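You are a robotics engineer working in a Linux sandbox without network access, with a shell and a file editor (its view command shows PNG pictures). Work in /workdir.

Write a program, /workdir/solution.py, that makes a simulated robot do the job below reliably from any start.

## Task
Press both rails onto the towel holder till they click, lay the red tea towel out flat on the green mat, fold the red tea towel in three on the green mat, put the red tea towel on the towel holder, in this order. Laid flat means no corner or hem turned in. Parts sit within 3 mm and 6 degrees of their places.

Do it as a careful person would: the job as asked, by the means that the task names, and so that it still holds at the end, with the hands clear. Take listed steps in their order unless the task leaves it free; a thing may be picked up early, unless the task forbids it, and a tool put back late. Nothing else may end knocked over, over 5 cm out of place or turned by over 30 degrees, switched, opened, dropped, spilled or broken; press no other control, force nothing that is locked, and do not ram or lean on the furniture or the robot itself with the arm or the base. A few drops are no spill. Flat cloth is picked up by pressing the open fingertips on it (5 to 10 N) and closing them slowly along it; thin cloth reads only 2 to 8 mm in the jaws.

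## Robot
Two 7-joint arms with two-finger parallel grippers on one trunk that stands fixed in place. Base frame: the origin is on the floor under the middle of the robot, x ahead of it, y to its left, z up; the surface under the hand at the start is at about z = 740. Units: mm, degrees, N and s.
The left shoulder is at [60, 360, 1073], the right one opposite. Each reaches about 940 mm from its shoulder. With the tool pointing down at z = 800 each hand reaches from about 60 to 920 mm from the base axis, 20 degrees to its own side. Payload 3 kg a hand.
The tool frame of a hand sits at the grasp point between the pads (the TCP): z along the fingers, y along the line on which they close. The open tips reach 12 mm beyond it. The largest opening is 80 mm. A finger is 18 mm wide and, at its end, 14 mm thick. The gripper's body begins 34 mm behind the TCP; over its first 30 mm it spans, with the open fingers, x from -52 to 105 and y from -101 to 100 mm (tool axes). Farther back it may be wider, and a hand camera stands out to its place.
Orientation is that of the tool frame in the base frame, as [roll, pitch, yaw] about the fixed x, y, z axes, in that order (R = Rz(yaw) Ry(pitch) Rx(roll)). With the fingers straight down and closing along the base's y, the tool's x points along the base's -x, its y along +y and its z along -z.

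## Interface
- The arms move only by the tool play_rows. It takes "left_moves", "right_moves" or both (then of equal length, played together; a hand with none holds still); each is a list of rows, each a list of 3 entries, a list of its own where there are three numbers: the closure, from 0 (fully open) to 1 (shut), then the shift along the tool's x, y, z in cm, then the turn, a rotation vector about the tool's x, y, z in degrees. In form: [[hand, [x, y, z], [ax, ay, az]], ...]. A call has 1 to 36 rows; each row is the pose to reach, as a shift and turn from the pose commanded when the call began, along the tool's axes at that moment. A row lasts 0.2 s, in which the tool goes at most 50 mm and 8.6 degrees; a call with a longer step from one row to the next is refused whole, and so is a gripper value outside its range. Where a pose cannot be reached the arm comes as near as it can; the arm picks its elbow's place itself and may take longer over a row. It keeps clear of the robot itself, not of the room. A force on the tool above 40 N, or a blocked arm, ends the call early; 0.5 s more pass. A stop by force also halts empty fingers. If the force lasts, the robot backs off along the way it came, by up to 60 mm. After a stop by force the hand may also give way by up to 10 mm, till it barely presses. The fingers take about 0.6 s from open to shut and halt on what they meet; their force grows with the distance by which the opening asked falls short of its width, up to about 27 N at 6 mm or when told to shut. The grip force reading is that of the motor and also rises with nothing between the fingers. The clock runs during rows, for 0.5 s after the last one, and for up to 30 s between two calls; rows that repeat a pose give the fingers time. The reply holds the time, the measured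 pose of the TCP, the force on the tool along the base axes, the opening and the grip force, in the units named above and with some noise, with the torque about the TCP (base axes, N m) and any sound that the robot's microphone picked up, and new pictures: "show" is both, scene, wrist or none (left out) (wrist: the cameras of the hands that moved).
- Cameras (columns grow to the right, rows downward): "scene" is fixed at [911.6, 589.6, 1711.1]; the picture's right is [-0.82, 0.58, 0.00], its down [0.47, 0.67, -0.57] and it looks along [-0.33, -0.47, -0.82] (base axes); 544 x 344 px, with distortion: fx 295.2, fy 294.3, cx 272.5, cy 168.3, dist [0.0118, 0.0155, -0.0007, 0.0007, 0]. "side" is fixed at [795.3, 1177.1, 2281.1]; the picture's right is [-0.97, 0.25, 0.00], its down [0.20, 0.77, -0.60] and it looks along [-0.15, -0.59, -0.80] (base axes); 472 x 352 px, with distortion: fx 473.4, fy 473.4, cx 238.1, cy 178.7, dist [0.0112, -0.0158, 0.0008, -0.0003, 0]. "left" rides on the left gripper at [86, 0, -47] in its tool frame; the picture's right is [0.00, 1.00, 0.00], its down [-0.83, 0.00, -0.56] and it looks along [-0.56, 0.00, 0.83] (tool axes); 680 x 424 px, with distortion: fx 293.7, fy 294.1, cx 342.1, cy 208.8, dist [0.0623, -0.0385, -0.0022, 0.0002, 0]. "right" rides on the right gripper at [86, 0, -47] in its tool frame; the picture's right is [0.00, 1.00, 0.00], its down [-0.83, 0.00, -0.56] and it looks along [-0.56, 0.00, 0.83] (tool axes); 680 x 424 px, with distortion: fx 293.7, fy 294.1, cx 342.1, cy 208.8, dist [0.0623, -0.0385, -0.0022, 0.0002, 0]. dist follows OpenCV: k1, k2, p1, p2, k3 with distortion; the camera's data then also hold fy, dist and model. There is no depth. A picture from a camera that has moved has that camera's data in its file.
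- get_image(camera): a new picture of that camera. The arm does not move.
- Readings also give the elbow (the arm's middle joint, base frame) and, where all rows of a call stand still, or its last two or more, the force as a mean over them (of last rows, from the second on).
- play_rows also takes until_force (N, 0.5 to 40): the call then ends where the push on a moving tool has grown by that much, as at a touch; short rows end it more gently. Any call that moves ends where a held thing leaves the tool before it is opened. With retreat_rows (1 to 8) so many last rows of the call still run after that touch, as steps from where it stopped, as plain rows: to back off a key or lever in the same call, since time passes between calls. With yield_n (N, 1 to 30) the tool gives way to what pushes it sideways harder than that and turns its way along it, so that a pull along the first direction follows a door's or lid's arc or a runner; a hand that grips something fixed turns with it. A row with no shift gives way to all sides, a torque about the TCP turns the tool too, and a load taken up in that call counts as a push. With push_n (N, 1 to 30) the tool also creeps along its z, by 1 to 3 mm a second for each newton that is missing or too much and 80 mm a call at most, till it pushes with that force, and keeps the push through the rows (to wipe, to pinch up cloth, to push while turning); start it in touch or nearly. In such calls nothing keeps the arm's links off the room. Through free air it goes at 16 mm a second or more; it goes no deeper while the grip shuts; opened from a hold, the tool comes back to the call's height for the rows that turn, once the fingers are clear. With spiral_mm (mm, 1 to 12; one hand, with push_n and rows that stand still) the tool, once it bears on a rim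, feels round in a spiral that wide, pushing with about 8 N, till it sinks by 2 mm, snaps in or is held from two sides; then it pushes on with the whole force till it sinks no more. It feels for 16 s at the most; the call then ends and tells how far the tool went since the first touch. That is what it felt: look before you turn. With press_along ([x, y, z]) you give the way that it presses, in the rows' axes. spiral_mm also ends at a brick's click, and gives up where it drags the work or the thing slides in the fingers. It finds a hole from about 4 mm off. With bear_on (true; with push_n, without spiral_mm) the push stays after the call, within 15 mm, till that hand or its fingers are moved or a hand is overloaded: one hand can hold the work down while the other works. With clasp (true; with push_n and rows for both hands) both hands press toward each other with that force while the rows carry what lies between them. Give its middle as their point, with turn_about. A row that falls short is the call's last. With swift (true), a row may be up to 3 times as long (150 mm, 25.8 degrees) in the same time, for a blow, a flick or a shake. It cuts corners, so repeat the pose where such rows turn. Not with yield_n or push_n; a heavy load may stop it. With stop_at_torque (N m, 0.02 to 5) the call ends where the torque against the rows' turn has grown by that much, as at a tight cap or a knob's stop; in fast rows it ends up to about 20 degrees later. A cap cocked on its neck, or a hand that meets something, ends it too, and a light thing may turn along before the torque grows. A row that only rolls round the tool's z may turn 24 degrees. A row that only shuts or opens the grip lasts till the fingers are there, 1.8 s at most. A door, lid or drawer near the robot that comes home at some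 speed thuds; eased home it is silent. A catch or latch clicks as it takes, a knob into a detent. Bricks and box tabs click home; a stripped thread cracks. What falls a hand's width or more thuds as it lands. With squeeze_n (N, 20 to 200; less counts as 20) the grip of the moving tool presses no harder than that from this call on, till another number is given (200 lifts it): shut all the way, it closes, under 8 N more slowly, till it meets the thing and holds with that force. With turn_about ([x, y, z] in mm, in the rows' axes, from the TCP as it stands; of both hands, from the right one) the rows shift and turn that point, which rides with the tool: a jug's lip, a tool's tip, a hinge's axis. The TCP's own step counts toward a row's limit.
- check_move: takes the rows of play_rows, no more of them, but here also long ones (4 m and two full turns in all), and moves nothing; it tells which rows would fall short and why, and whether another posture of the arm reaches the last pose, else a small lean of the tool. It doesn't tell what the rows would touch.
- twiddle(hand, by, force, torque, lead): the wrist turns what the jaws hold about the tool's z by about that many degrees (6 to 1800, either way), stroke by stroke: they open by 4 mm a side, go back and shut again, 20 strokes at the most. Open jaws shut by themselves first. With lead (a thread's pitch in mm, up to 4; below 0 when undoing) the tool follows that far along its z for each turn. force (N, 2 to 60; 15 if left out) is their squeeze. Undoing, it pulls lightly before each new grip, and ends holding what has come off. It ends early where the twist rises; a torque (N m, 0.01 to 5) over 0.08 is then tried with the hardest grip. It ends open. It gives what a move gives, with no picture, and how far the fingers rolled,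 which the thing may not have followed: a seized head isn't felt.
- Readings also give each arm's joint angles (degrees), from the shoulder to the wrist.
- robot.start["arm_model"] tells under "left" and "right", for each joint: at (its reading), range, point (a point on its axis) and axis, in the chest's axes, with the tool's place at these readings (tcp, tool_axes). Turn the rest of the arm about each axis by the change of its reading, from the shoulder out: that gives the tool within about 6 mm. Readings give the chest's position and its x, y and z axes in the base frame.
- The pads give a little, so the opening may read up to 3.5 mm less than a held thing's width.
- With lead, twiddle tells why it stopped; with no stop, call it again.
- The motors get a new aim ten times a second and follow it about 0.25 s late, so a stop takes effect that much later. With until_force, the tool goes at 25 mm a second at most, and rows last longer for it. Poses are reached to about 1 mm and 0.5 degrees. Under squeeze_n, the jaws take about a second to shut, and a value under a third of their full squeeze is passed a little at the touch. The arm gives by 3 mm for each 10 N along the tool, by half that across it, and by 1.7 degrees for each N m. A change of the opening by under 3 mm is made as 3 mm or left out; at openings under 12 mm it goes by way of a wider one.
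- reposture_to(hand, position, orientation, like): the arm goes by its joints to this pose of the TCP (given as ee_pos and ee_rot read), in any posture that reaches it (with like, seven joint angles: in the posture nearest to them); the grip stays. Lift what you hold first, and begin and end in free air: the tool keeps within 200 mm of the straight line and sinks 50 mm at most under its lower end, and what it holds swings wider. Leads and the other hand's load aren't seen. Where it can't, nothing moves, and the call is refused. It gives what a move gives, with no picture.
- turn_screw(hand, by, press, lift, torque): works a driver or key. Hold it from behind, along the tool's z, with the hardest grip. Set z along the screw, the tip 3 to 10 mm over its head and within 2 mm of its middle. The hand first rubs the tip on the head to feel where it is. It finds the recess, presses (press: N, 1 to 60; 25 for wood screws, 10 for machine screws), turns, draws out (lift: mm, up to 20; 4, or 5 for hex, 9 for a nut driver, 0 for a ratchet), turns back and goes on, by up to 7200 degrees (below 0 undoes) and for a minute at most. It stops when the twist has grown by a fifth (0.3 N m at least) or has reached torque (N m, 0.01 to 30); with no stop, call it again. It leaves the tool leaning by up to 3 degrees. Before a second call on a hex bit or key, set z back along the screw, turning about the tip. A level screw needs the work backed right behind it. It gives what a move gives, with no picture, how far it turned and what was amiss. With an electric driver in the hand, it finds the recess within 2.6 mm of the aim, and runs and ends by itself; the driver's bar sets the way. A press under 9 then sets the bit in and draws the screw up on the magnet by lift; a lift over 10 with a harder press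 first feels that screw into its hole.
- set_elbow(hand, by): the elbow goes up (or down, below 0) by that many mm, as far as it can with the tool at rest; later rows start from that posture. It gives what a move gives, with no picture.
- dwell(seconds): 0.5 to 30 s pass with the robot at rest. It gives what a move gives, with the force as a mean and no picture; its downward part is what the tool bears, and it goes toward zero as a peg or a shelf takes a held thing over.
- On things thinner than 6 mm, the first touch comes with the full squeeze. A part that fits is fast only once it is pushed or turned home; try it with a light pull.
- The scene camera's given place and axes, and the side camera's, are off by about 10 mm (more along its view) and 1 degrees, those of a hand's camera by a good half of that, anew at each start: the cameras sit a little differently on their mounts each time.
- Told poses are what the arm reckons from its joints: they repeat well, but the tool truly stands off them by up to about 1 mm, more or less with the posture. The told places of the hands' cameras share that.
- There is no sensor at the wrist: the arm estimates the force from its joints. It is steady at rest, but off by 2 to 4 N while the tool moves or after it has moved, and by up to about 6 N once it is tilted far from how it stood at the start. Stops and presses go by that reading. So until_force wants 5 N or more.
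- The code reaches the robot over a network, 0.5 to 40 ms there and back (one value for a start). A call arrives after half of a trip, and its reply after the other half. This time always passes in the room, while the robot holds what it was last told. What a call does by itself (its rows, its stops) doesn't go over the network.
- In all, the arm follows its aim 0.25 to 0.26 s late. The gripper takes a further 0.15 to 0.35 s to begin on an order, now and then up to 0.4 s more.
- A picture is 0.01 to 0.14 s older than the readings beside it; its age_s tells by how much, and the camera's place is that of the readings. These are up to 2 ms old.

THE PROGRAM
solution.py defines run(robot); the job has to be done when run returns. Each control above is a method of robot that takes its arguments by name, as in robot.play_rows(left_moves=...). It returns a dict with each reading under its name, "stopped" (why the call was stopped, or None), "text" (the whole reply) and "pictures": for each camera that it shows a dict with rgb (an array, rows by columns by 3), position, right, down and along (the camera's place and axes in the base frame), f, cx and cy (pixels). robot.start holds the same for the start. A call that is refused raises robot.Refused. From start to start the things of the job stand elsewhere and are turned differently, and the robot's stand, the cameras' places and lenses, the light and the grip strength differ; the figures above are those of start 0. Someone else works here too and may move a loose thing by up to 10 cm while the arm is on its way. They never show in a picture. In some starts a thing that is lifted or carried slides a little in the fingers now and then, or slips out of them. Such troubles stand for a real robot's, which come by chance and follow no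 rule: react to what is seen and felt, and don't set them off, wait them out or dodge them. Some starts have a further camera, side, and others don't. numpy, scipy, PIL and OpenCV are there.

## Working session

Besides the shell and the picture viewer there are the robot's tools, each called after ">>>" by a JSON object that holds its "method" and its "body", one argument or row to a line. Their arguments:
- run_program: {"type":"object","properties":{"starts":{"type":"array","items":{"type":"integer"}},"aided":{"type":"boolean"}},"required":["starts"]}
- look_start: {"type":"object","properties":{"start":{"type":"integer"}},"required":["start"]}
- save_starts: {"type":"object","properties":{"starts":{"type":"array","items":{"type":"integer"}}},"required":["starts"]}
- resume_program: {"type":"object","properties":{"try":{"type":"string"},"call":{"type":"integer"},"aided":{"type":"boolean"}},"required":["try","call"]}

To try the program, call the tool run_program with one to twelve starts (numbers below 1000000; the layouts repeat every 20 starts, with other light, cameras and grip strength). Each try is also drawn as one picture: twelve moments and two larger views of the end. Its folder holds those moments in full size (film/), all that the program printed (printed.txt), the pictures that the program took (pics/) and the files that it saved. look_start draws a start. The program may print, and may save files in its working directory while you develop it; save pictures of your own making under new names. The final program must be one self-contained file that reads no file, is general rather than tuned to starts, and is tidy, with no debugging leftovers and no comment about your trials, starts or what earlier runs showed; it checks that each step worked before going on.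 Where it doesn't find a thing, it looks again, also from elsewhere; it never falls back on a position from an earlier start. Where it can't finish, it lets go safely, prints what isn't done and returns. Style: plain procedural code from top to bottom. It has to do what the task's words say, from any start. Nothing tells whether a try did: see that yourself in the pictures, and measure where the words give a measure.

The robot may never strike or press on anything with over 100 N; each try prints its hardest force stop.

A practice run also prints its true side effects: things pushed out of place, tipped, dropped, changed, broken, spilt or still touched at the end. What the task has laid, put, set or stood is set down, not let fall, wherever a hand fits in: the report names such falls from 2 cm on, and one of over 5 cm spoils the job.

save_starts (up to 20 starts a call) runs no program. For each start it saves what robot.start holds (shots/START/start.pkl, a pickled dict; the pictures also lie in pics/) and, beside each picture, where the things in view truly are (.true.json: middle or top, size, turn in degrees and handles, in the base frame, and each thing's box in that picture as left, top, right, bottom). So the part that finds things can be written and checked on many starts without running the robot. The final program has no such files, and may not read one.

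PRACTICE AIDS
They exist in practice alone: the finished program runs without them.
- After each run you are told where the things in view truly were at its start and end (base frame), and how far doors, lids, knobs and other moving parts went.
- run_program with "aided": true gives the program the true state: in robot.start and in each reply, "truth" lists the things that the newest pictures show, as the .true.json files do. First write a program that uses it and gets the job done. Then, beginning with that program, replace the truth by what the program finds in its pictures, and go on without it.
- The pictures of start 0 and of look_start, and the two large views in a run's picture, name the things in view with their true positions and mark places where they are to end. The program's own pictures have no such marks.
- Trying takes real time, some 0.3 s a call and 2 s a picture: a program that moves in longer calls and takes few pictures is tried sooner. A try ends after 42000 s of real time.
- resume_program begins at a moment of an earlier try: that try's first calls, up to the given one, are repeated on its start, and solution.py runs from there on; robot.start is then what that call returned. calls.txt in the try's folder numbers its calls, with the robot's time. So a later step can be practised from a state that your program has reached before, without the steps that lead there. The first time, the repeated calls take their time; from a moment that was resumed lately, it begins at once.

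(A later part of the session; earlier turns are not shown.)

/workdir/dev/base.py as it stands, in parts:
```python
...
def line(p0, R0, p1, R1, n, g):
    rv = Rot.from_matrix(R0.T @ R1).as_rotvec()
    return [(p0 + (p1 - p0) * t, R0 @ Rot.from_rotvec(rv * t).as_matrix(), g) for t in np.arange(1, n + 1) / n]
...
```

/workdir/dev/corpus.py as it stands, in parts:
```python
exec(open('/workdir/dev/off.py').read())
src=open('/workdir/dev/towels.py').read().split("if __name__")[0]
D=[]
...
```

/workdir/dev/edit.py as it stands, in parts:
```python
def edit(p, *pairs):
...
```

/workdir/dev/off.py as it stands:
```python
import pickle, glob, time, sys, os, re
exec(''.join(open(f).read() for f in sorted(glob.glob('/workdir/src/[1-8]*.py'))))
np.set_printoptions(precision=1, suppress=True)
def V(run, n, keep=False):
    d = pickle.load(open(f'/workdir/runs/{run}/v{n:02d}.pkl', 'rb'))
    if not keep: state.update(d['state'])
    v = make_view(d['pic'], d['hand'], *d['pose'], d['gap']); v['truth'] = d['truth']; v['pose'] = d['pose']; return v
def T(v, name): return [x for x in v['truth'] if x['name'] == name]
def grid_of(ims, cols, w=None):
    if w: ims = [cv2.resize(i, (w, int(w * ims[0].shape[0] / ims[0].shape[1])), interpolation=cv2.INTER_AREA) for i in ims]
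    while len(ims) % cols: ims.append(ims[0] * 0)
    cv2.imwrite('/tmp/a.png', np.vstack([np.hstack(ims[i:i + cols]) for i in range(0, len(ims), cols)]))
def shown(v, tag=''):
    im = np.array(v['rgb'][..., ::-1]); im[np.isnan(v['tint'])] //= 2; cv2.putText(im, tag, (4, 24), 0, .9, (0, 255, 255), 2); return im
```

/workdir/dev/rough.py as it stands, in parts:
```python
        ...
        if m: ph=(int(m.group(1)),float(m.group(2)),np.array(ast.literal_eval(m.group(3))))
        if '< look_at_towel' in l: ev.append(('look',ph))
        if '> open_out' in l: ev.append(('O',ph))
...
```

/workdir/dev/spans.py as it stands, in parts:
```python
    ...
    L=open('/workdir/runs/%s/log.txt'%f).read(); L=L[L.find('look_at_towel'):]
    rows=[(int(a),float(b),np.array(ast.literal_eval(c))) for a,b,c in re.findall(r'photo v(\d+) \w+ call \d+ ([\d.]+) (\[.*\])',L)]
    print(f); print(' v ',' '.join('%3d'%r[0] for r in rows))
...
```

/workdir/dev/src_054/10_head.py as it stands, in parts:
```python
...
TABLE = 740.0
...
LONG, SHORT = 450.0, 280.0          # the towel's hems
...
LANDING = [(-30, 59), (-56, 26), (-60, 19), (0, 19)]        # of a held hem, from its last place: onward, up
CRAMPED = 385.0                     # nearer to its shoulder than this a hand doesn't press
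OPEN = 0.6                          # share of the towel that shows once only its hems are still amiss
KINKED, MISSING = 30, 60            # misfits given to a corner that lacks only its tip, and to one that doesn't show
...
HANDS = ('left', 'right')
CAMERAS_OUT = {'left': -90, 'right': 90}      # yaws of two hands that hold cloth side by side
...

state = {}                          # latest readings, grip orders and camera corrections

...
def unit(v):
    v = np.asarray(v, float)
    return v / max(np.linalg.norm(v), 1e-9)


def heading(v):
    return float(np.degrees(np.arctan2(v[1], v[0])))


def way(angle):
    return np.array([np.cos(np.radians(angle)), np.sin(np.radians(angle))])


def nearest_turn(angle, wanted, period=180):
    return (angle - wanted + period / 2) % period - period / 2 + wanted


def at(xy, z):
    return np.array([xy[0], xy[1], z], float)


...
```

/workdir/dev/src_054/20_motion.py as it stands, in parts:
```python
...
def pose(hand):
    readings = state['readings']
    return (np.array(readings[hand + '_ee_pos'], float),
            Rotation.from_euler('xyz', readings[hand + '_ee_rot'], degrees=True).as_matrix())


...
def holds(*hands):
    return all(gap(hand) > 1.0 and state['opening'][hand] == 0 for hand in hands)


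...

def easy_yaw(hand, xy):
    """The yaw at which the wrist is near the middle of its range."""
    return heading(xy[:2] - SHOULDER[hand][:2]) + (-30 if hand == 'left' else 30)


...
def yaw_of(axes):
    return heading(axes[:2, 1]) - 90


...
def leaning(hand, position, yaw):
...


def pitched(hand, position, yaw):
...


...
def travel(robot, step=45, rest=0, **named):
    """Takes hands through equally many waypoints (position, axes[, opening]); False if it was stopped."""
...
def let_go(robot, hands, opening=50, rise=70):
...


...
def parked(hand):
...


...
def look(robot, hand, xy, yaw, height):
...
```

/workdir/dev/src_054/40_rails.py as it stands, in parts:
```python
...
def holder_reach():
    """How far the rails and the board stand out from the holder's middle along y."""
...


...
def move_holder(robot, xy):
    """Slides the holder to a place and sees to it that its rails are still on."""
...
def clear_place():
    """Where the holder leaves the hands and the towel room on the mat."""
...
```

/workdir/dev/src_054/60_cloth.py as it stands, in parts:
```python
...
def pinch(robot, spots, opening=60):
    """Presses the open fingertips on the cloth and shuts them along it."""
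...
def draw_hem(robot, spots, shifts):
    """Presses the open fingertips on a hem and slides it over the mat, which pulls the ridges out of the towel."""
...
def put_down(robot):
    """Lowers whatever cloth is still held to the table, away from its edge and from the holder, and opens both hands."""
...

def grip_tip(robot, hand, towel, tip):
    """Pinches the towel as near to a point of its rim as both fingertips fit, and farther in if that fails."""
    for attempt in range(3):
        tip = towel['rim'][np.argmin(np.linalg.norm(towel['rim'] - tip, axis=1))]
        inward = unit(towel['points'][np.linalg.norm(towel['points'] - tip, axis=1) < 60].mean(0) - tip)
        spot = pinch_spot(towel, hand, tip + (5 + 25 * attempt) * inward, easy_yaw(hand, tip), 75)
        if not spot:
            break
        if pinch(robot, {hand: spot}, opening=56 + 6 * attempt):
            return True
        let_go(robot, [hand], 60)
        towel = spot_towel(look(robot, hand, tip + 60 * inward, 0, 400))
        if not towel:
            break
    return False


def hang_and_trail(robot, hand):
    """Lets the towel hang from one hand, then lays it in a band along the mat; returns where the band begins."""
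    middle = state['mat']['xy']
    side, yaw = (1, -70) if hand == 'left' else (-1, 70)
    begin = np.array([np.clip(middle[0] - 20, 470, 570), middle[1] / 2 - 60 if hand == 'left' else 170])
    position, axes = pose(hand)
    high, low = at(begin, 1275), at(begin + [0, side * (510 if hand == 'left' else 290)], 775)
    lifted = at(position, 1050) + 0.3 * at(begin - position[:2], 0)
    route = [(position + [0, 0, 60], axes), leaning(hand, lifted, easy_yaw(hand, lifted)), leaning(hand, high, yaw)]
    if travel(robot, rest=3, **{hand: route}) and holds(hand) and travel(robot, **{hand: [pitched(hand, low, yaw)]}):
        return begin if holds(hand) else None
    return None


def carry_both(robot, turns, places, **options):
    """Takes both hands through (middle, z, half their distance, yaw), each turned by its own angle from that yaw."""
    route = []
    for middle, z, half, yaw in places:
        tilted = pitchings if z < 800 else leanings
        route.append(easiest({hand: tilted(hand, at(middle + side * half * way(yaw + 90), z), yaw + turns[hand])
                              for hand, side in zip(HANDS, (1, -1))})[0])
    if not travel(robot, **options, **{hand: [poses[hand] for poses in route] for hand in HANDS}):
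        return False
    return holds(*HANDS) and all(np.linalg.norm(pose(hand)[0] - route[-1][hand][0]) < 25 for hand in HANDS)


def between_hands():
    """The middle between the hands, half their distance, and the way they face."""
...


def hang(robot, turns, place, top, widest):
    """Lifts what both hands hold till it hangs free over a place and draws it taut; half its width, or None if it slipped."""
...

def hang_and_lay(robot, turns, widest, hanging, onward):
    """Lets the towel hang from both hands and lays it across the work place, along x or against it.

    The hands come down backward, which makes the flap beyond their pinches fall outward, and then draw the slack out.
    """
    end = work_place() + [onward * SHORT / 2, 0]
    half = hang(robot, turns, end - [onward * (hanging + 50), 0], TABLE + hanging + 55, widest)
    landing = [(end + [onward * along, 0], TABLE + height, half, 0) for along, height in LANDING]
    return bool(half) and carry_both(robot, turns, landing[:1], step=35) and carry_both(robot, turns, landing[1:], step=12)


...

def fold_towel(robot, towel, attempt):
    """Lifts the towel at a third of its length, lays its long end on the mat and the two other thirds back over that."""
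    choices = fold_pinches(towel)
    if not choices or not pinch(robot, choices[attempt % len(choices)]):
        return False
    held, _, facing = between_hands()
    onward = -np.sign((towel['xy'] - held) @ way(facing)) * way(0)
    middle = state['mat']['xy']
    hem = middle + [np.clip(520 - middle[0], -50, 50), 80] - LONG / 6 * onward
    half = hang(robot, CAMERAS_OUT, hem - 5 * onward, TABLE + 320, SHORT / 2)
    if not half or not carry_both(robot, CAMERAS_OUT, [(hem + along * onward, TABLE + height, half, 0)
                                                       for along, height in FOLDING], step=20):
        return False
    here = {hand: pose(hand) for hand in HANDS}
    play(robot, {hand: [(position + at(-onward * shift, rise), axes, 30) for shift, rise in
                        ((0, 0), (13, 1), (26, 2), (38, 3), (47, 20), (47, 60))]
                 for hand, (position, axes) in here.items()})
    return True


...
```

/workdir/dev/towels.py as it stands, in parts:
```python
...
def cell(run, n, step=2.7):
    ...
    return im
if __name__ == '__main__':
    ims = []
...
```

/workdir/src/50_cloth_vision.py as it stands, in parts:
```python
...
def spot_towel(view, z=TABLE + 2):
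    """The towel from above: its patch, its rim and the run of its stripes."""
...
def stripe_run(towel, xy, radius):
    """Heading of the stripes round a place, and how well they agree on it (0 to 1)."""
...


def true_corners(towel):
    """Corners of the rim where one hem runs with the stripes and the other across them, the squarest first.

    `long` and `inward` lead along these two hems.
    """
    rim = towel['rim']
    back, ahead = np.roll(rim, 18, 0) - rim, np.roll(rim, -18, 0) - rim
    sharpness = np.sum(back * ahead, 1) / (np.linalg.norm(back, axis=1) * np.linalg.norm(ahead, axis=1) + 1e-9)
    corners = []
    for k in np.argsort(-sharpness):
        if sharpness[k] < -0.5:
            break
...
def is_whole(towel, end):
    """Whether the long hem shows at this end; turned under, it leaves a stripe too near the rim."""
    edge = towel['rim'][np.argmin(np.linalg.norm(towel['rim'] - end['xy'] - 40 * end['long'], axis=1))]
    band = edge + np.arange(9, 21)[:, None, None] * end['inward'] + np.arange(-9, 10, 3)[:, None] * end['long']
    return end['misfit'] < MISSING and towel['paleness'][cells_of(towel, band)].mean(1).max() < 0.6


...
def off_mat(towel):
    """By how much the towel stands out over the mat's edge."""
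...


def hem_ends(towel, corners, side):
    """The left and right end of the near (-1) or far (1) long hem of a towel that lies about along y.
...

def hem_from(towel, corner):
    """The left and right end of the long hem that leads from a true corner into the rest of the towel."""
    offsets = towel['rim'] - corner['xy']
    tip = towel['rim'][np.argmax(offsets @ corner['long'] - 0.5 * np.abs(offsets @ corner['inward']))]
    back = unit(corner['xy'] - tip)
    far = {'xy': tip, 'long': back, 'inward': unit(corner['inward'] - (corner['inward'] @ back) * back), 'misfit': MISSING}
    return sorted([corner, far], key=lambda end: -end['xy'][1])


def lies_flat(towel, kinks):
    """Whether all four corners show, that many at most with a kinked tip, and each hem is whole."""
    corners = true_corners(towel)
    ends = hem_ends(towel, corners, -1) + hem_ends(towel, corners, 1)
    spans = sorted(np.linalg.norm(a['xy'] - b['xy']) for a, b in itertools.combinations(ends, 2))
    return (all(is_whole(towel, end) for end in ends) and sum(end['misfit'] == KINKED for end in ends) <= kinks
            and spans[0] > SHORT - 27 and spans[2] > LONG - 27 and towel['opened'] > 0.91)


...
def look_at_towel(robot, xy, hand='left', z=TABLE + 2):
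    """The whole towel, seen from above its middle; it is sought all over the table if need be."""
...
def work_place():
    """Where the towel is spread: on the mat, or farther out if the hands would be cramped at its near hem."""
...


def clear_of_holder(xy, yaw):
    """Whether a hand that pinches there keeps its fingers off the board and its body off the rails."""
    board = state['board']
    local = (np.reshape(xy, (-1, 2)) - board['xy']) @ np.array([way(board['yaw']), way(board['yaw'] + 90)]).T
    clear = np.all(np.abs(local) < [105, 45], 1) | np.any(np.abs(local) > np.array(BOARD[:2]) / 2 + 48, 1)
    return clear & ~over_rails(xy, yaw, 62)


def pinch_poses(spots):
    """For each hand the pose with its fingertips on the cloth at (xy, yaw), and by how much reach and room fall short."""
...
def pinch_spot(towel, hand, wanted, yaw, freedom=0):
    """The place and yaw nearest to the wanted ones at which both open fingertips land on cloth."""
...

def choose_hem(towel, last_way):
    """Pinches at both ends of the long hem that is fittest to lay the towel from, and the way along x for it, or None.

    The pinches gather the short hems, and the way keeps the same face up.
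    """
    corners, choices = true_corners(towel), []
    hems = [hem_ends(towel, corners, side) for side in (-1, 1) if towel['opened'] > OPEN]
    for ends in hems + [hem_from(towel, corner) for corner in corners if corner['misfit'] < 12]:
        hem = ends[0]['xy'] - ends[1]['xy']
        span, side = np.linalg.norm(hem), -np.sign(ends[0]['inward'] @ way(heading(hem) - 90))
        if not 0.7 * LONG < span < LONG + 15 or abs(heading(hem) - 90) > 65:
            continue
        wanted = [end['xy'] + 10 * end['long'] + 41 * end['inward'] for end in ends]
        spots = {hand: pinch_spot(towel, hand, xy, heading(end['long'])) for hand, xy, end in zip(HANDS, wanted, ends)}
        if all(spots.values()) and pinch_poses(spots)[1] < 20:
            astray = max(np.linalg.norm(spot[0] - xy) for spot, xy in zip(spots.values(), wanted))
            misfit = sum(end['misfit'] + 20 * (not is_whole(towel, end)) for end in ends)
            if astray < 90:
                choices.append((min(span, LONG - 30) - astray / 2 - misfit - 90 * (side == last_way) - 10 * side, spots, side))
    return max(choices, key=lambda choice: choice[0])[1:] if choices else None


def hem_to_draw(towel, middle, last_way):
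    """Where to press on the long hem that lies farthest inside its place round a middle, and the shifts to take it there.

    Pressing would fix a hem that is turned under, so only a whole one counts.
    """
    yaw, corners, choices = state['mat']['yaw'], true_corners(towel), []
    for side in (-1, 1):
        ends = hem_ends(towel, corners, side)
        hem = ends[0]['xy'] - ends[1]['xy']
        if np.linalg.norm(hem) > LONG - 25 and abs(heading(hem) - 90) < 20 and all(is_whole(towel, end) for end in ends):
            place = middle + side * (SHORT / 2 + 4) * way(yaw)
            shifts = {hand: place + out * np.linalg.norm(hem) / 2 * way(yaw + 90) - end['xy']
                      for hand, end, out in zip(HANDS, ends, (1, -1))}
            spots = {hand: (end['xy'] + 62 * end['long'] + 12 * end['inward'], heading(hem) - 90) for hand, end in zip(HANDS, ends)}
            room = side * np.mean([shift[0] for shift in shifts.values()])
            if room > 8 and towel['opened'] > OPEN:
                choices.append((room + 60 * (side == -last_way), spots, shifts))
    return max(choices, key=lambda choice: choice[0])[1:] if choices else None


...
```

View /workdir/start0/pics/000_side.png

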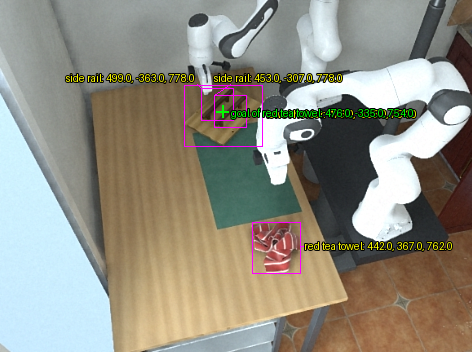

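```bash
cd /workdir; sed -i "s/\['long'\]/['along']/g; s/'long':/'along':/g" src/50_cloth_vision.py src/60_cloth.py; cat > /tmp/e.py <<'E'
exec(open('dev/edit.py').read())
edit('10_head.py',
 ("CRAMPED = 385.0 ", "DIAGONAL_LANDING = [(0, 50), (0, 17)]\nCRAMPED = 385.0 "),
 ("OPEN = 0.6 ", "APART = 250.0                       # a hand that works alone keeps this far from the other\nPATIENCE = 1500.0                   # seconds after which the towel isn't taken up anew\nOPEN = 0.6 "))
edit('20_motion.py',
 ("def easy_yaw(hand, xy):", '''def clear_of_other(hand, xy):
    other = HANDS[hand == 'left']
    return np.linalg.norm(xy - (pose(other) if holds(other) else parked(other))[0][:2]) > APART


def easy_yaw(hand, xy):'''))
edit('50_cloth_vision.py',
 ("    `long` and `inward` lead along these two hems.", "    `along` leads along the long hem and `inward` along the short one."),
 (("def hem_from(towel, corner):", "def lies_flat("), '''def hem_from(towel, corner, corners):
    """Both ends of the hem that leads along from a true corner into the rest of the towel."""
    offsets = towel['rim'] - corner['xy']
    tip = towel['rim'][np.argmax(offsets @ corner['along'] - 0.5 * np.abs(offsets @ corner['inward']))]
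    back = unit(corner['xy'] - tip)
    fitting = [other for other in corners if np.linalg.norm(other['xy'] - tip) < 30 and other['along'] @ back > 0.8]
    inward = unit(corner['inward'] - (corner['inward'] @ back) * back)
    return [corner, fitting[0] if fitting else {'xy': tip, 'along': back, 'inward': inward, 'misfit': MISSING}]


def lies_on_top(towel, ends, angle):
    """Whether the stripes beside a hem keep their angle to it for most of its length, so that no other layer covers it."""
    hem = ends[1]['xy'] - ends[0]['xy']
    runs = [stripe_run(towel, ends[0]['xy'] + s * hem + 26 * ends[0]['inward'], 22) for s in np.linspace(0.12, 0.88, 9)]
    return sum(agreement > 0.4 and abs(nearest_turn(run - heading(hem) - angle, 0)) < 25 for run, agreement in runs) > 5


'''),
 (("def choose_hem(towel, last_way):", "def hem_to_draw("), '''def tip_spot(towel, hand, tip, depth):
    """Where one hand can pinch the towel at a point of its rim, or None."""
    tip = towel['rim'][np.argmin(np.linalg.norm(towel['rim'] - tip, axis=1))]
    inward = unit(towel['points'][np.linalg.norm(towel['points'] - tip, axis=1) < 60].mean(0) - tip)
    spot = pinch_spot(towel, hand, tip + depth * inward, easy_yaw(hand, tip), 75)
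    return spot if spot and clear_of_other(hand, spot[0]) else None


def first_tip(towel, spurned):
    """A hand and the true corner that lies most in the open, else the outermost tip that can be pinched, or None."""
    corners = [corner for corner in true_corners(towel) if corner['misfit'] < 18]
    corners.sort(key=lambda corner: -stripe_run(towel, corner['xy'], 120)[1])
    rim = sorted(towel['rim'][::12], key=lambda xy: -np.linalg.norm(xy - towel['xy']))
    for tip, hand in itertools.product([corner['xy'] for corner in corners] + rim, HANDS):
        spot = all(np.linalg.norm(tip - xy) > 70 for xy in spurned) and tip_spot(towel, hand, tip, 5)
        if spot and np.linalg.norm(spot[0] - tip) < 65:
            return hand, tip
    return None


def visible_hems(towel):
    """The two ends and the full length of each hem that shows; the short ones count only while much is still bunched."""
    corners = true_corners(towel)
    crosswise = [dict(corner, along=corner['inward'], inward=corner['along']) for corner in corners]
    hems = [(hem_from(towel, corner, corners), LONG) for corner in corners if corner['misfit'] < 14]
    hems += [(hem_from(towel, corner, crosswise), SHORT) for corner in crosswise if towel['opened'] < OPEN + 0.1]
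    hems = [(ends, length) for ends, length in hems if lies_on_top(towel, ends, 90 * (length == SHORT))]
    hems += [(hem_ends(towel, corners, side), LONG) for side in (-1, 1) if towel['opened'] > OPEN]
    return [(ends, length) for ends, length in hems if 0.65 * length < np.linalg.norm(ends[0]['xy'] - ends[1]['xy']) < length + 15]


def choose_hem(towel, last_way):
    """Pinches at both ends of the hem that is fittest to lay the towel from, its length and the way along x, or None.

    The pinches gather the other hems, and the way keeps the same face up.
    """
    choices = []
    for (ends, length), order in itertools.product(visible_hems(towel), (1, -1)):
        ends = ends[::order]
        hem = ends[0]['xy'] - ends[1]['xy']
        facing = nearest_turn(heading(hem) - 90, 0, 360)
        onward = -np.sign(ends[0]['inward'] @ way(facing))
        if abs(facing) > 115 or length == SHORT and onward > 0:
            continue
        wanted = [end['xy'] + 10 * end['along'] + 41 * end['inward'] for end in ends]
        spots = {hand: pinch_spot(towel, hand, xy, heading(end['along'])) for hand, xy, end in zip(HANDS, wanted, ends)}
        if all(spots.values()) and pinch_poses(spots)[1] < 20:
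            astray = max(np.linalg.norm(spot[0] - xy) for spot, xy in zip(spots.values(), wanted))
            merit = min(np.linalg.norm(hem), length - 30) - astray / 2 - sum(end['misfit'] for end in ends) - pinch_poses(spots)[1]
            if length == LONG:
                merit -= 90 * (onward == last_way) + 10 * onward + 20 * sum(not is_whole(towel, end) for end in ends)
            if astray < 70:
                choices.append((merit + 100 * (length == SHORT), spots, length, onward))
    return max(choices, key=lambda choice: choice[0])[1:] if choices else None


'''),
 ("def clear_of_holder(xy, yaw):", '''def holder_aside():
    return state['board']['xy'][1] < clear_place()[1] + 35


def clear_of_holder(xy, yaw):'''))
edit('60_cloth.py',
 (("def grip_tip(", "def carry_both("), '''def grip_tip(robot, hand, towel, tip):
    """Pinches the towel as near to a point of its rim as both fingertips fit, and farther in if that fails."""
    for attempt in range(3):
        spot = towel and tip_spot(towel, hand, tip, 5 + 25 * attempt)
        if not spot:
            break
        if pinch(robot, {hand: spot}, opening=56 + 6 * attempt):
            return True
        let_go(robot, [hand], 60)
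        towel = spot_towel(look(robot, hand, spot[0], 0, 400))
    return False


def hang_and_trail(robot, hand):
    """Lets the towel hang from one hand, then lays it in a band toward that hand's side; returns where the band begins."""
    middle = state['mat']['xy']
    if hand == 'left':
        yaw, first, last = -70, middle[1] / 2 - 60, middle[1] / 2 + 450
    else:
        yaw, first, last = 70, min(middle[1] + 280, 215), max(middle[1] - 230, state['board']['xy'][1] + holder_reach()[0] + 105)
    begin = np.array([np.clip(middle[0] - 20, 470, 570), first])
    position, axes = pose(hand)
    lifted = at(position, 1050) + 0.3 * at(begin - position[:2], 0)
    route = [(position + [0, 0, 60], axes), leaning(hand, lifted, easy_yaw(hand, lifted)), leaning(hand, at(begin, 1275), yaw)]
    if travel(robot, rest=3, **{hand: route}) and holds(hand):
        if travel(robot, **{hand: [pitched(hand, at((begin[0], last), 775), yaw)]}) and holds(hand):
            return begin
    return None


'''),
 (("def hang_and_lay(", "def fold_towel("), '''def hang_and_lay(robot, turns, widest, height, end, onward, landing):
    """Lets the towel hang from both hands at a height and lays it down along x or against it, till they are at `end`."""
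    half = hang(robot, turns, end - [onward * (height - 5), 0], TABLE + height, widest)
    places = [(end + [onward * along, 0], TABLE + up, half, 0) for along, up in landing]
    return bool(half) and carry_both(robot, turns, places[:1], step=35) and carry_both(robot, turns, places[1:], step=12)


def lay_flat(robot, length, onward):
    """Lays the towel across the work place from the hem of that length whose corners the hands hold.

    The hands come down backward, which makes the flap beyond their pinches fall outward, and then draw the slack out.
    """
    if length == LONG:
        hang_and_lay(robot, CAMERAS_OUT, LONG / 2 - 8, 280, work_place() + [onward * SHORT / 2, 0], onward, LANDING)
    else:
        hang_and_lay(robot, CAMERAS_OUT, SHORT / 2 - 8, 415, np.array([work_place()[0] - 150, 0]), onward, LANDING)


def open_out(robot, towel, spurned):
    """Works toward a lie in which a hem shows; tips that wouldn't be gripped are added to the spurned ones.

    Hung by any part and trailed, the towel ends in a corner. Held there too, it hangs folded on the line between
    the hands, and laid down like that it shows other corners with their hems.
    """
    hand, tip = first_tip(towel, spurned) or (None, None)
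    if hand and not grip_tip(robot, hand, towel, tip):
        spurned.append(tip)
        return
    spurned.clear()
    begin = hang_and_trail(robot, hand) if hand else None
    if begin is None or not holder_aside():
        return
    other, side = ('right', 1) if hand == 'left' else ('left', -1)
    towel = spot_towel(look(robot, other, begin + [0, side * 110], 0, 400))
    if towel and grip_tip(robot, other, towel, towel['rim'][np.argmin(side * towel['rim'][:, 1])]):
        turns = {hand: nearest_turn(yaw_of(pose(hand)[1]) - between_hands()[2], CAMERAS_OUT[hand], 360) for hand in HANDS}
        hang_and_lay(robot, turns, 240, 300, np.array([work_place()[0] + 90, 50]), 1, DIAGONAL_LANDING)


def spread_towel(robot, xy):
    """Works the towel till it lies flat on the mat; returns how it lies then, or None."""
    last_way, lays, open_lays, draws, spurned = 0, 0, 0, 0, []
    while state['readings']['time_s'] < PATIENCE:
        towel = look_at_towel(robot, xy)
        flat = towel and lies_flat(towel, open_lays // 3)
        if not towel or flat and off_mat(towel) < 2:
            return towel
        if not holder_aside() and np.linalg.norm(towel['xy'] - state['board']['xy']) > 200:
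            if not move_holder(robot, clear_place()):
                break
            continue
        may_draw = holder_aside() and draws < 2 + 2 * flat
        may_lay = holder_aside() and lays < (8 if towel['opened'] > OPEN else 3)
        drawing = may_draw and hem_to_draw(towel, state['mat']['xy'] if flat else work_place(), last_way)
        hem = may_lay and not drawing and choose_hem(towel, last_way)
        xy = (state['mat']['xy'] if flat and drawing else work_place()) + [20, 20]
        if drawing:
            draw_hem(robot, *drawing)
            draws += 1
        elif hem:
            spots, length, onward = hem
            last_way, lays, open_lays, draws = onward * (length == LONG), lays + 1, open_lays + (towel['opened'] > OPEN), 0
            if pinch(robot, spots, 56):
                lay_flat(robot, length, onward)
        else:
            open_out(robot, towel, spurned)
            last_way, lays, draws, xy = 0, 0, 0, np.array([xy[0], 50])
        put_down(robot)
    return None


'''),
 ("hem - 5 * onward, TABLE + 320", "hem - 28 * onward, TABLE + 320"))
E
python3 /tmp/e.py && cat > dev/choose.py <<'E'
# choose.py run[,run] lo hi first count: what the rough stage would do at each look
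import sys; B=sys.argv[1:]
exec(open('/workdir/dev/towels.py').read().split("if __name__")[0])
cases=[]
for run in B[0].split(','):
    for f in sorted(glob.glob('/workdir/runs/%s*/log.txt'%run)):
        ph=None
        for l in open(f):
            m=re.search(r'photo v(\d+) \w+ call \d+ ([\d.]+)',l)
            if m: ph=(int(m.group(1)),float(m.group(2)))
            if '< look_at_towel' in l and float(B[1])<=ph[1]<=float(B[2]): cases.append((f.split('/')[-2],ph[0]))
print(len(cases)); ims=[]; step=float(B[6]) if len(B)>6 else 3.0
for run,n in cases[int(B[3]):int(B[3])+int(B[4])]:
    im=cell(run,n,step); v=V(run,n); m=state['mat']['xy']; hi=np.array([850,m[1]+480]); px=lambda p:(int((hi[1]-p[1])/step),int((hi[0]-p[0])/step))
    state['readings']={h+k:val for h in HANDS for k,val in (('_width',14),)}; state['opening']={h:14 for h in HANDS}
    t=spot_towel(v); t0=time.time(); c=choose_hem(t,0)
    if c: spots=c[0]; tag=('L' if c[1]==LONG else 'S')+'%+d'%c[2]
    else:
        g=first_tip(t,[]); tag='O' if g else 'none'; spots={g[0]:tip_spot(t,g[0],g[1],5)} if g else {}
    for k in true_corners(t): cv2.circle(im,px(k['xy']),4,(0,255,0),1)
    for h,(xy,yaw) in spots.items(): cv2.line(im,px(xy-30*way(yaw+90)),px(xy+30*way(yaw+90)),(255,80,0) if h=='left' else (0,255,255),3)
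    cv2.putText(im,tag+' %.1fs'%(time.time()-t0),(3,im.shape[0]-6),0,.5,(255,255,255),2); ims.append(im)
grid_of(ims,int(B[5]))
E
python3 dev/choose.py 054 0.33 0.72 0 42 7
```

```text
93
```

View /tmp/a.png

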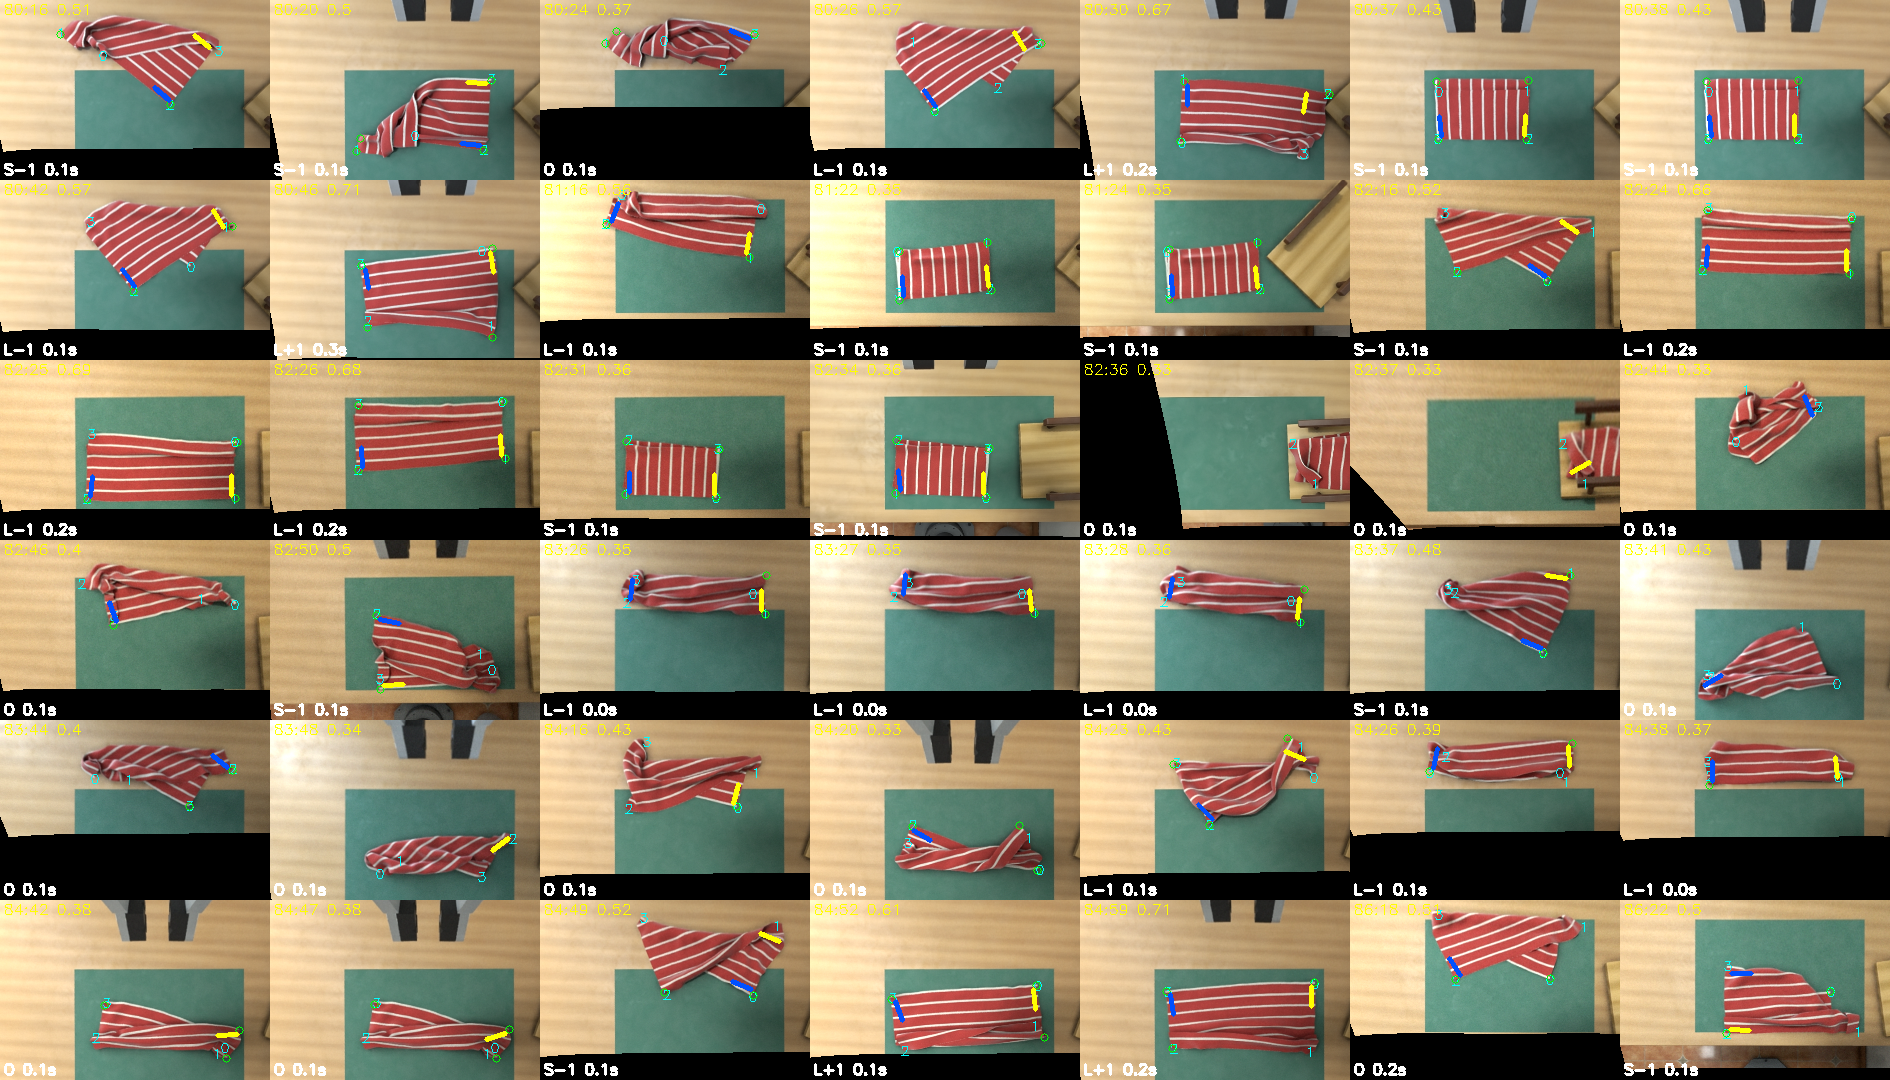

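```bash
cd /workdir; cat > /tmp/d.py <<'E'
exec(open('/workdir/dev/off.py').read())
for a in sys.argv[1:]:
    r,s,n=a.split(':'); v=V(f'{r}_start{s}',int(n)); t=spot_towel(v); cs=true_corners(t); print(a,'opened %.2f'%t['opened'])
    cw=[dict(c,along=c['inward'],inward=c['along']) for c in cs]
    for L,cc in ((LONG,cs),(SHORT,cw)):
        for c in cc:
            e=hem_from(t,c,cc); hem=e[1]['xy']-e[0]['xy']
            runs=[stripe_run(t,e[0]['xy']+s*hem+26*e[0]['inward'],22) for s in np.linspace(.12,.88,9)]
            e2=sorted(e,key=lambda x:-x['xy'][1]); w=[x['xy']+10*x['along']+41*x['inward'] for x in e2]
            sp=[pinch_spot(t,h,xy,heading(x['along'])) for h,xy,x in zip(HANDS,w,e2)]
            print('  ',L,c['xy'],'mis %d/%d span %d'%(c['misfit'],e[1]['misfit'],np.linalg.norm(hem)),[int(nearest_turn(x-heading(hem)-90*(L==SHORT),0)) if g>.4 else '-' for x,g in runs],[s and int(np.linalg.norm(s[0]-xy)) for s,xy in zip(sp,w)])
E
python3 /tmp/d.py 054:82:16 054:84:49 054:86:18 054:84:16 054:88:16 054:94:19 054:94:33 054:93:16 054:90:25 050:68:16 050:71:17 050:72:17 050:72:25 050:75:29 050:76:17 050:65:16
```

```text
054:82:16 opened 0.49
   450.0 [573.1 103.2] mis 0/60 span 424 [0, 1, 2, 1, 3, 0, -5, -4, -1] [1, 70]
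   450.0 [ 545.9 -166.1] mis 1/60 span 389 [3, 3, 12, 51, 46, 49, 50, 53, 57] [65, 1]
   280.0 [573.1 103.2] mis 0/60 span 196 [0, 0, 0, 0, 0, 1, 1, 2, '-'] [23, 1]
   280.0 [ 545.9 -166.1] mis 1/60 span 220 [0, 1, 1, 4, 3, 9, 36, 48, 48] [0, 37]
054:84:49 opened 0.49
   450.0 [ 564.6 -263. ] mis 9/60 span 396 [-2, 1, 10, 64, 51, 51, 55, 50, 51] [52, 0]
   450.0 [571.    2.7] mis 10/60 span 384 [3, 3, 4, 5, -16, -45, -52, -50, -56] [1, 4]
   280.0 [ 564.6 -263. ] mis 9/60 span 227 [-7, -8, -9, -9, -10, -12, -6, 10, 26] [2, 44]
   280.0 [571.    2.7] mis 10/60 span 228 [8, 3, 3, 2, 1, 2, 3, 4, 3] [41, 13]
054:86:18 opened 0.49
   450.0 [ 613.2 -223.5] mis 2/60 span 375 [0, -3, -1, 39, 40, 40, 39, 39, 39] [12, 4]
   450.0 [610.9  59.3] mis 3/60 span 409 [0, -2, -2, -3, -1, 2, -3, -6, 3] [1, 75]
   280.0 [ 613.2 -223.5] mis 2/60 span 184 [-2, 0, -1, 0, 0, 17, 30, 32, 35] [1, 15]
   280.0 [610.9  59.3] mis 3/60 span 212 [4, 2, 0, 0, 0, 0, 0, 0, -2] [26, 1]
054:84:16 opened 0.41
   450.0 [ 589.2 -214.3] mis 0/60 span 343 [2, 4, 44, 40, 37, 34, 36, 37, 13] [1, 0]
   280.0 [ 589.2 -214.3] mis 0/60 span 151 [0, 0, 0, 0, 0, 6, 23, 28, 30] [2, 18]
054:88:16 opened 0.52
   450.0 [ 601.9 -218.1] mis 3/60 span 412 [2, 5, 51, 44, 43, 44, 41, 48, 45] [52, 1]
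   450.0 [590.2  82.1] mis 3/25 span 421 [-2, -2, -2, 2, 2, 3, 3, 0, -3] [0, 46]
   450.0 [ 743.8 -310.2] mis 25/3 span 421 [-3, 1, 4, 3, 2, 2, -2, -2, -2] [0, 46]
   280.0 [ 601.9 -218.1] mis 3/60 span 200 [0, 0, 0, 0, 4, 7, 37, 42, 45] [0, 33]
   280.0 [590.2  82.1] mis 3/60 span 222 [2, 2, 2, 0, 0, 1, 0, 0, -3] [31, 0]
   280.0 [ 743.8 -310.2] mis 25/60 span 455 [-64, -60, -66, -65, -61, -62, -65, -59, -68] [25, 1]
054:94:19 opened 0.49
   450.0 [608.   58.7] mis 1/60 span 432 [0, 2, 3, -6, -26, -14, -5, -1, 0] [0, 78]
   450.0 [ 621.3 -235. ] mis 2/60 span 414 [0, 1, 17, 35, 38, 37, 37, 39, 40] [57, 1]
   280.0 [608.   58.7] mis 1/60 span 224 [2, 1, 1, -2, -3, -3, -2, -3, -3] [33, 0]
   280.0 [ 621.3 -235. ] mis 2/60 span 184 [0, 0, -1, -1, 3, 21, 42, 43, 42] [0, 28]
054:94:33 opened 0.57
   450.0 [ 565.6 -208. ] mis 1/60 span 377 [-3, -3, 71, 75, 74, 76, 73, 79, 83] [57, 0]
   450.0 [572.5 -45.4] mis 2/60 span 348 [0, 3, 3, 3, 4, 3, -1, -1, 0] [0, 47]
   450.0 [ 745.9 -360.3] mis 10/60 span 470 [-32, '-', 41, 43, 44, 45, 45, 49, 54] [35, 3]
   280.0 [ 565.6 -208. ] mis 1/10 span 236 [0, 0, 0, 1, 1, 1, 2, 4, -3] [1, 2]
   280.0 [572.5 -45.4] mis 2/60 span 249 [0, 1, 2, 2, 2, 2, 2, 8, 19] [43, 1]
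   280.0 [ 745.9 -360.3] mis 10/60 span 358 [27, 21, 22, 23, 26, '-', -79, -76, -78] [1, 2]
054:93:16 opened 0.49
   450.0 [ 585.6 -134.9] mis 2/60 span 380 [0, 26, 39, 40, 38, 37, 35, 51, 25] [47, 0]
   450.0 [545.8 178.4] mis 2/17 span 428 [-5, -3, -2, 0, 0, 0, 1, 4, 8] [0, 47]
   450.0 [ 709.3 -217.5] mis 17/2 span 428 [7, 4, 1, 0, 0, -1, -2, -3, -5] [0, 47]
   450.0 [746.6 221. ] mis 24/60 span 388 [13, 54, 35, 38, 39, 42, 40, 5, 0] [35, 47]
   280.0 [ 585.6 -134.9] mis 2/60 span 184 [-6, -5, -3, 29, 41, 41, 40, 41, 43] [1, 28]
   280.0 [545.8 178.4] mis 2/24 span 205 [4, 5, 5, 4, 5, 16, 2, -17, -18] [None, 1]
   280.0 [ 709.3 -217.5] mis 17/60 span 69 [2, 0, 0, 0, -1, -1, -1, -2, -2] [None, 1]
   280.0 [746.6 221. ] mis 24/2 span 205 [-17, '-', 30, 2, 3, 5, 5, 5, 4] [None, 1]
054:90:25 opened 0.59
   450.0 [ 573.8 -264.1] mis 14/60 span 403 [-12, -10, -9, -8, -6, -5, -5, -5, -1] [1, 6]
   280.0 [ 573.8 -264.1] mis 14/60 span 178 [4, 5, 8, 7, 7, 11, 15, 11, 4] [0, 1]
050:68:16 opened 0.49
   450.0 [ 558.9 -157.8] mis 0/24 span 406 [6, 5, 15, 43, 41, 42, 42, 43, 35] [5, 0]
   450.0 [546.2 135. ] mis 3/17 span 420 [0, 1, 2, 0, -28, -30, -6, -9, 1] [0, 65]
   450.0 [ 694.2 -258.5] mis 17/3 span 420 [0, -7, -5, -30, -29, 0, 1, 2, 0] [0, 65]
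   450.0 [744.8 203.6] mis 24/60 span 453 [16, 18, 16, 18, 18, 18, 22, 28, 27] [5, 46]
   280.0 [ 558.9 -157.8] mis 0/60 span 197 [1, 1, 1, 1, 0, 7, 48, 49, 54] [2, 35]
   280.0 [546.2 135. ] mis 3/24 span 210 [0, 0, 0, -1, -2, -3, -3, -3, -4] [10, 0]
   280.0 [ 694.2 -258.5] mis 17/60 span 51 [-12, -11, -9, -7, -2, 0, 2, 3, 6] [None, 1]
   280.0 [744.8 203.6] mis 24/3 span 210 [-3, -3, -3, -3, -2, -1, 0, 0, 0] [10, 0]
050:71:17 opened 0.50
   450.0 [465.9 150. ] mis 2/29 span 418 [0, 0, 0, 0, 2, -3, 1, -5, 0] [0, 34]
   450.0 [447.9 -97.3] mis 2/60 span 345 [-2, 0, 1, 2, 55, 54, 50, 57, 41] [1, 1]
   450.0 [ 687.3 -205.6] mis 29/60 span 426 [-18, -12, 23, 22, 20, 28, 23, 20, 15] [4, 34]
   280.0 [465.9 150. ] mis 2/60 span 202 [21, 21, 21, 18, 19, 23, 22, 23, '-'] [34, 1]
   280.0 [447.9 -97.3] mis 2/29 span 262 [-2, -3, -2, -1, 1, 2, 3, 13, 32] [1, 6]
   280.0 [ 687.3 -205.6] mis 29/2 span 262 [14, 2, 2, 0, -1, -2, -3, -2, -2] [1, 6]
050:72:17 opened 0.49
   450.0 [ 612.7 -197.2] mis 1/2 span 403 [4, -1, -1, -1, -1, -1, -1, -1, 0] [0, 41]
   450.0 [479.8 -85.2] mis 2/60 span 378 [0, 2, 42, 43, 42, 42, 43, 45, 39] [43, 0]
   450.0 [469.  179.6] mis 2/1 span 403 [0, -1, -1, -1, -1, -1, 0, -1, 5] [0, 41]
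   280.0 [ 612.7 -197.2] mis 1/60 span 425 [-59, -62, -61, -62, -62, -65, -62, -61, -54] [8, 4]
   280.0 [479.8 -85.2] mis 2/60 span 196 [0, 1, 2, 3, 45, 47, 48, 51, 55] [0, 27]
   280.0 [469.  179.6] mis 2/60 span 211 [9, 8, 6, 4, 4, 4, 4, 7, 12] [17, 0]
050:72:25 opened 0.53
   450.0 [457.6 184.3] mis 8/60 span 427 [-2, 3, -49, -49, -49, -51, -51, -52, -50] [0, 85]
   280.0 [457.6 184.3] mis 8/60 span 183 [4, 8, 14, 18, 15, -13, -35, -34, -35] [11, 4]
050:75:29 opened 0.48
   450.0 [ 499.8 -115.4] mis 1/60 span 390 [0, 4, 34, 36, 36, 36, 37, 37, 52] [34, 2]
   450.0 [475.2 189.1] mis 5/6 span 416 [0, 0, 0, 0, 1, 0, 0, 1, -2] [0, 21]
   450.0 [ 618.7 -201.5] mis 6/5 span 416 [-3, 1, 0, 0, 0, 0, 0, 0, 0] [0, 21]
   280.0 [ 499.8 -115.4] mis 1/60 span 176 [-1, -1, 0, 1, 2, 36, 34, 33, 40] [1, 16]
   280.0 [475.2 189.1] mis 5/60 span 175 [2, 1, -1, -2, -3, -3, 0, 1, 79] [5, 1]
   280.0 [ 618.7 -201.5] mis 6/60 span 81 [-24, -21, -21, -22, -22, -22, -21, -20, -20] [0, 0]
050:76:17 opened 0.52
   450.0 [ 484.2 -129.3] mis 0/60 span 380 [0, 6, 43, 41, 39, 39, 39, 40, 37] [22, 0]
   450.0 [437.9 172.2] mis 3/10 span 427 [0, 0, 0, 0, 3, 2, 1, 1, -1] [0, 26]
   450.0 [ 606.4 -220.9] mis 10/3 span 427 [0, 1, 1, 2, 3, 0, 0, 0, 0] [0, 26]
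   280.0 [ 484.2 -129.3] mis 0/60 span 185 [0, 0, 2, 3, 33, 40, 39, 38, 38] [1, 26]
   280.0 [437.9 172.2] mis 3/60 span 222 [6, 7, 7, 4, 3, 1, 2, 0, -6] [22, 1]
   280.0 [ 606.4 -220.9] mis 10/60 span 71 [-14, -14, -14, -14, -14, -14, -14, -13, -14] [1, 1]
050:65:16 opened 0.43
   450.0 [ 454.5 -128. ] mis 1/60 span 373 [4, 12, 61, 59, 59, 58, 59, 64, '-'] [98, 2]
   280.0 [ 454.5 -128. ] mis 1/60 span 225 [-2, -1, 0, 10, 23, 57, 60, 65, 71] [0, 40]
```

```bash
cd /workdir; cat > /tmp/e.py <<'E'
exec(open('dev/edit.py').read())
edit('50_cloth_vision.py',
 ("for run, agreement in runs) > 5", "for run, agreement in runs) > 6"),
 ("            if astray < 70:", "            if astray < 90:"),
 ("if lies_on_top(towel, ends, 90 * (length == SHORT))]", "if towel['opened'] > BUNCHED and lies_on_top(towel, ends, 90 * (length == SHORT))]"))
edit('10_head.py', ("OPEN = 0.6 ", "BUNCHED = 0.41                      # share of the towel that shows while its corners are still several layers thick\nOPEN = 0.6 "))
E
python3 /tmp/e.py; python3 dev/choose.py 054 0.40 0.66 20 42 7
```

```text
53
```

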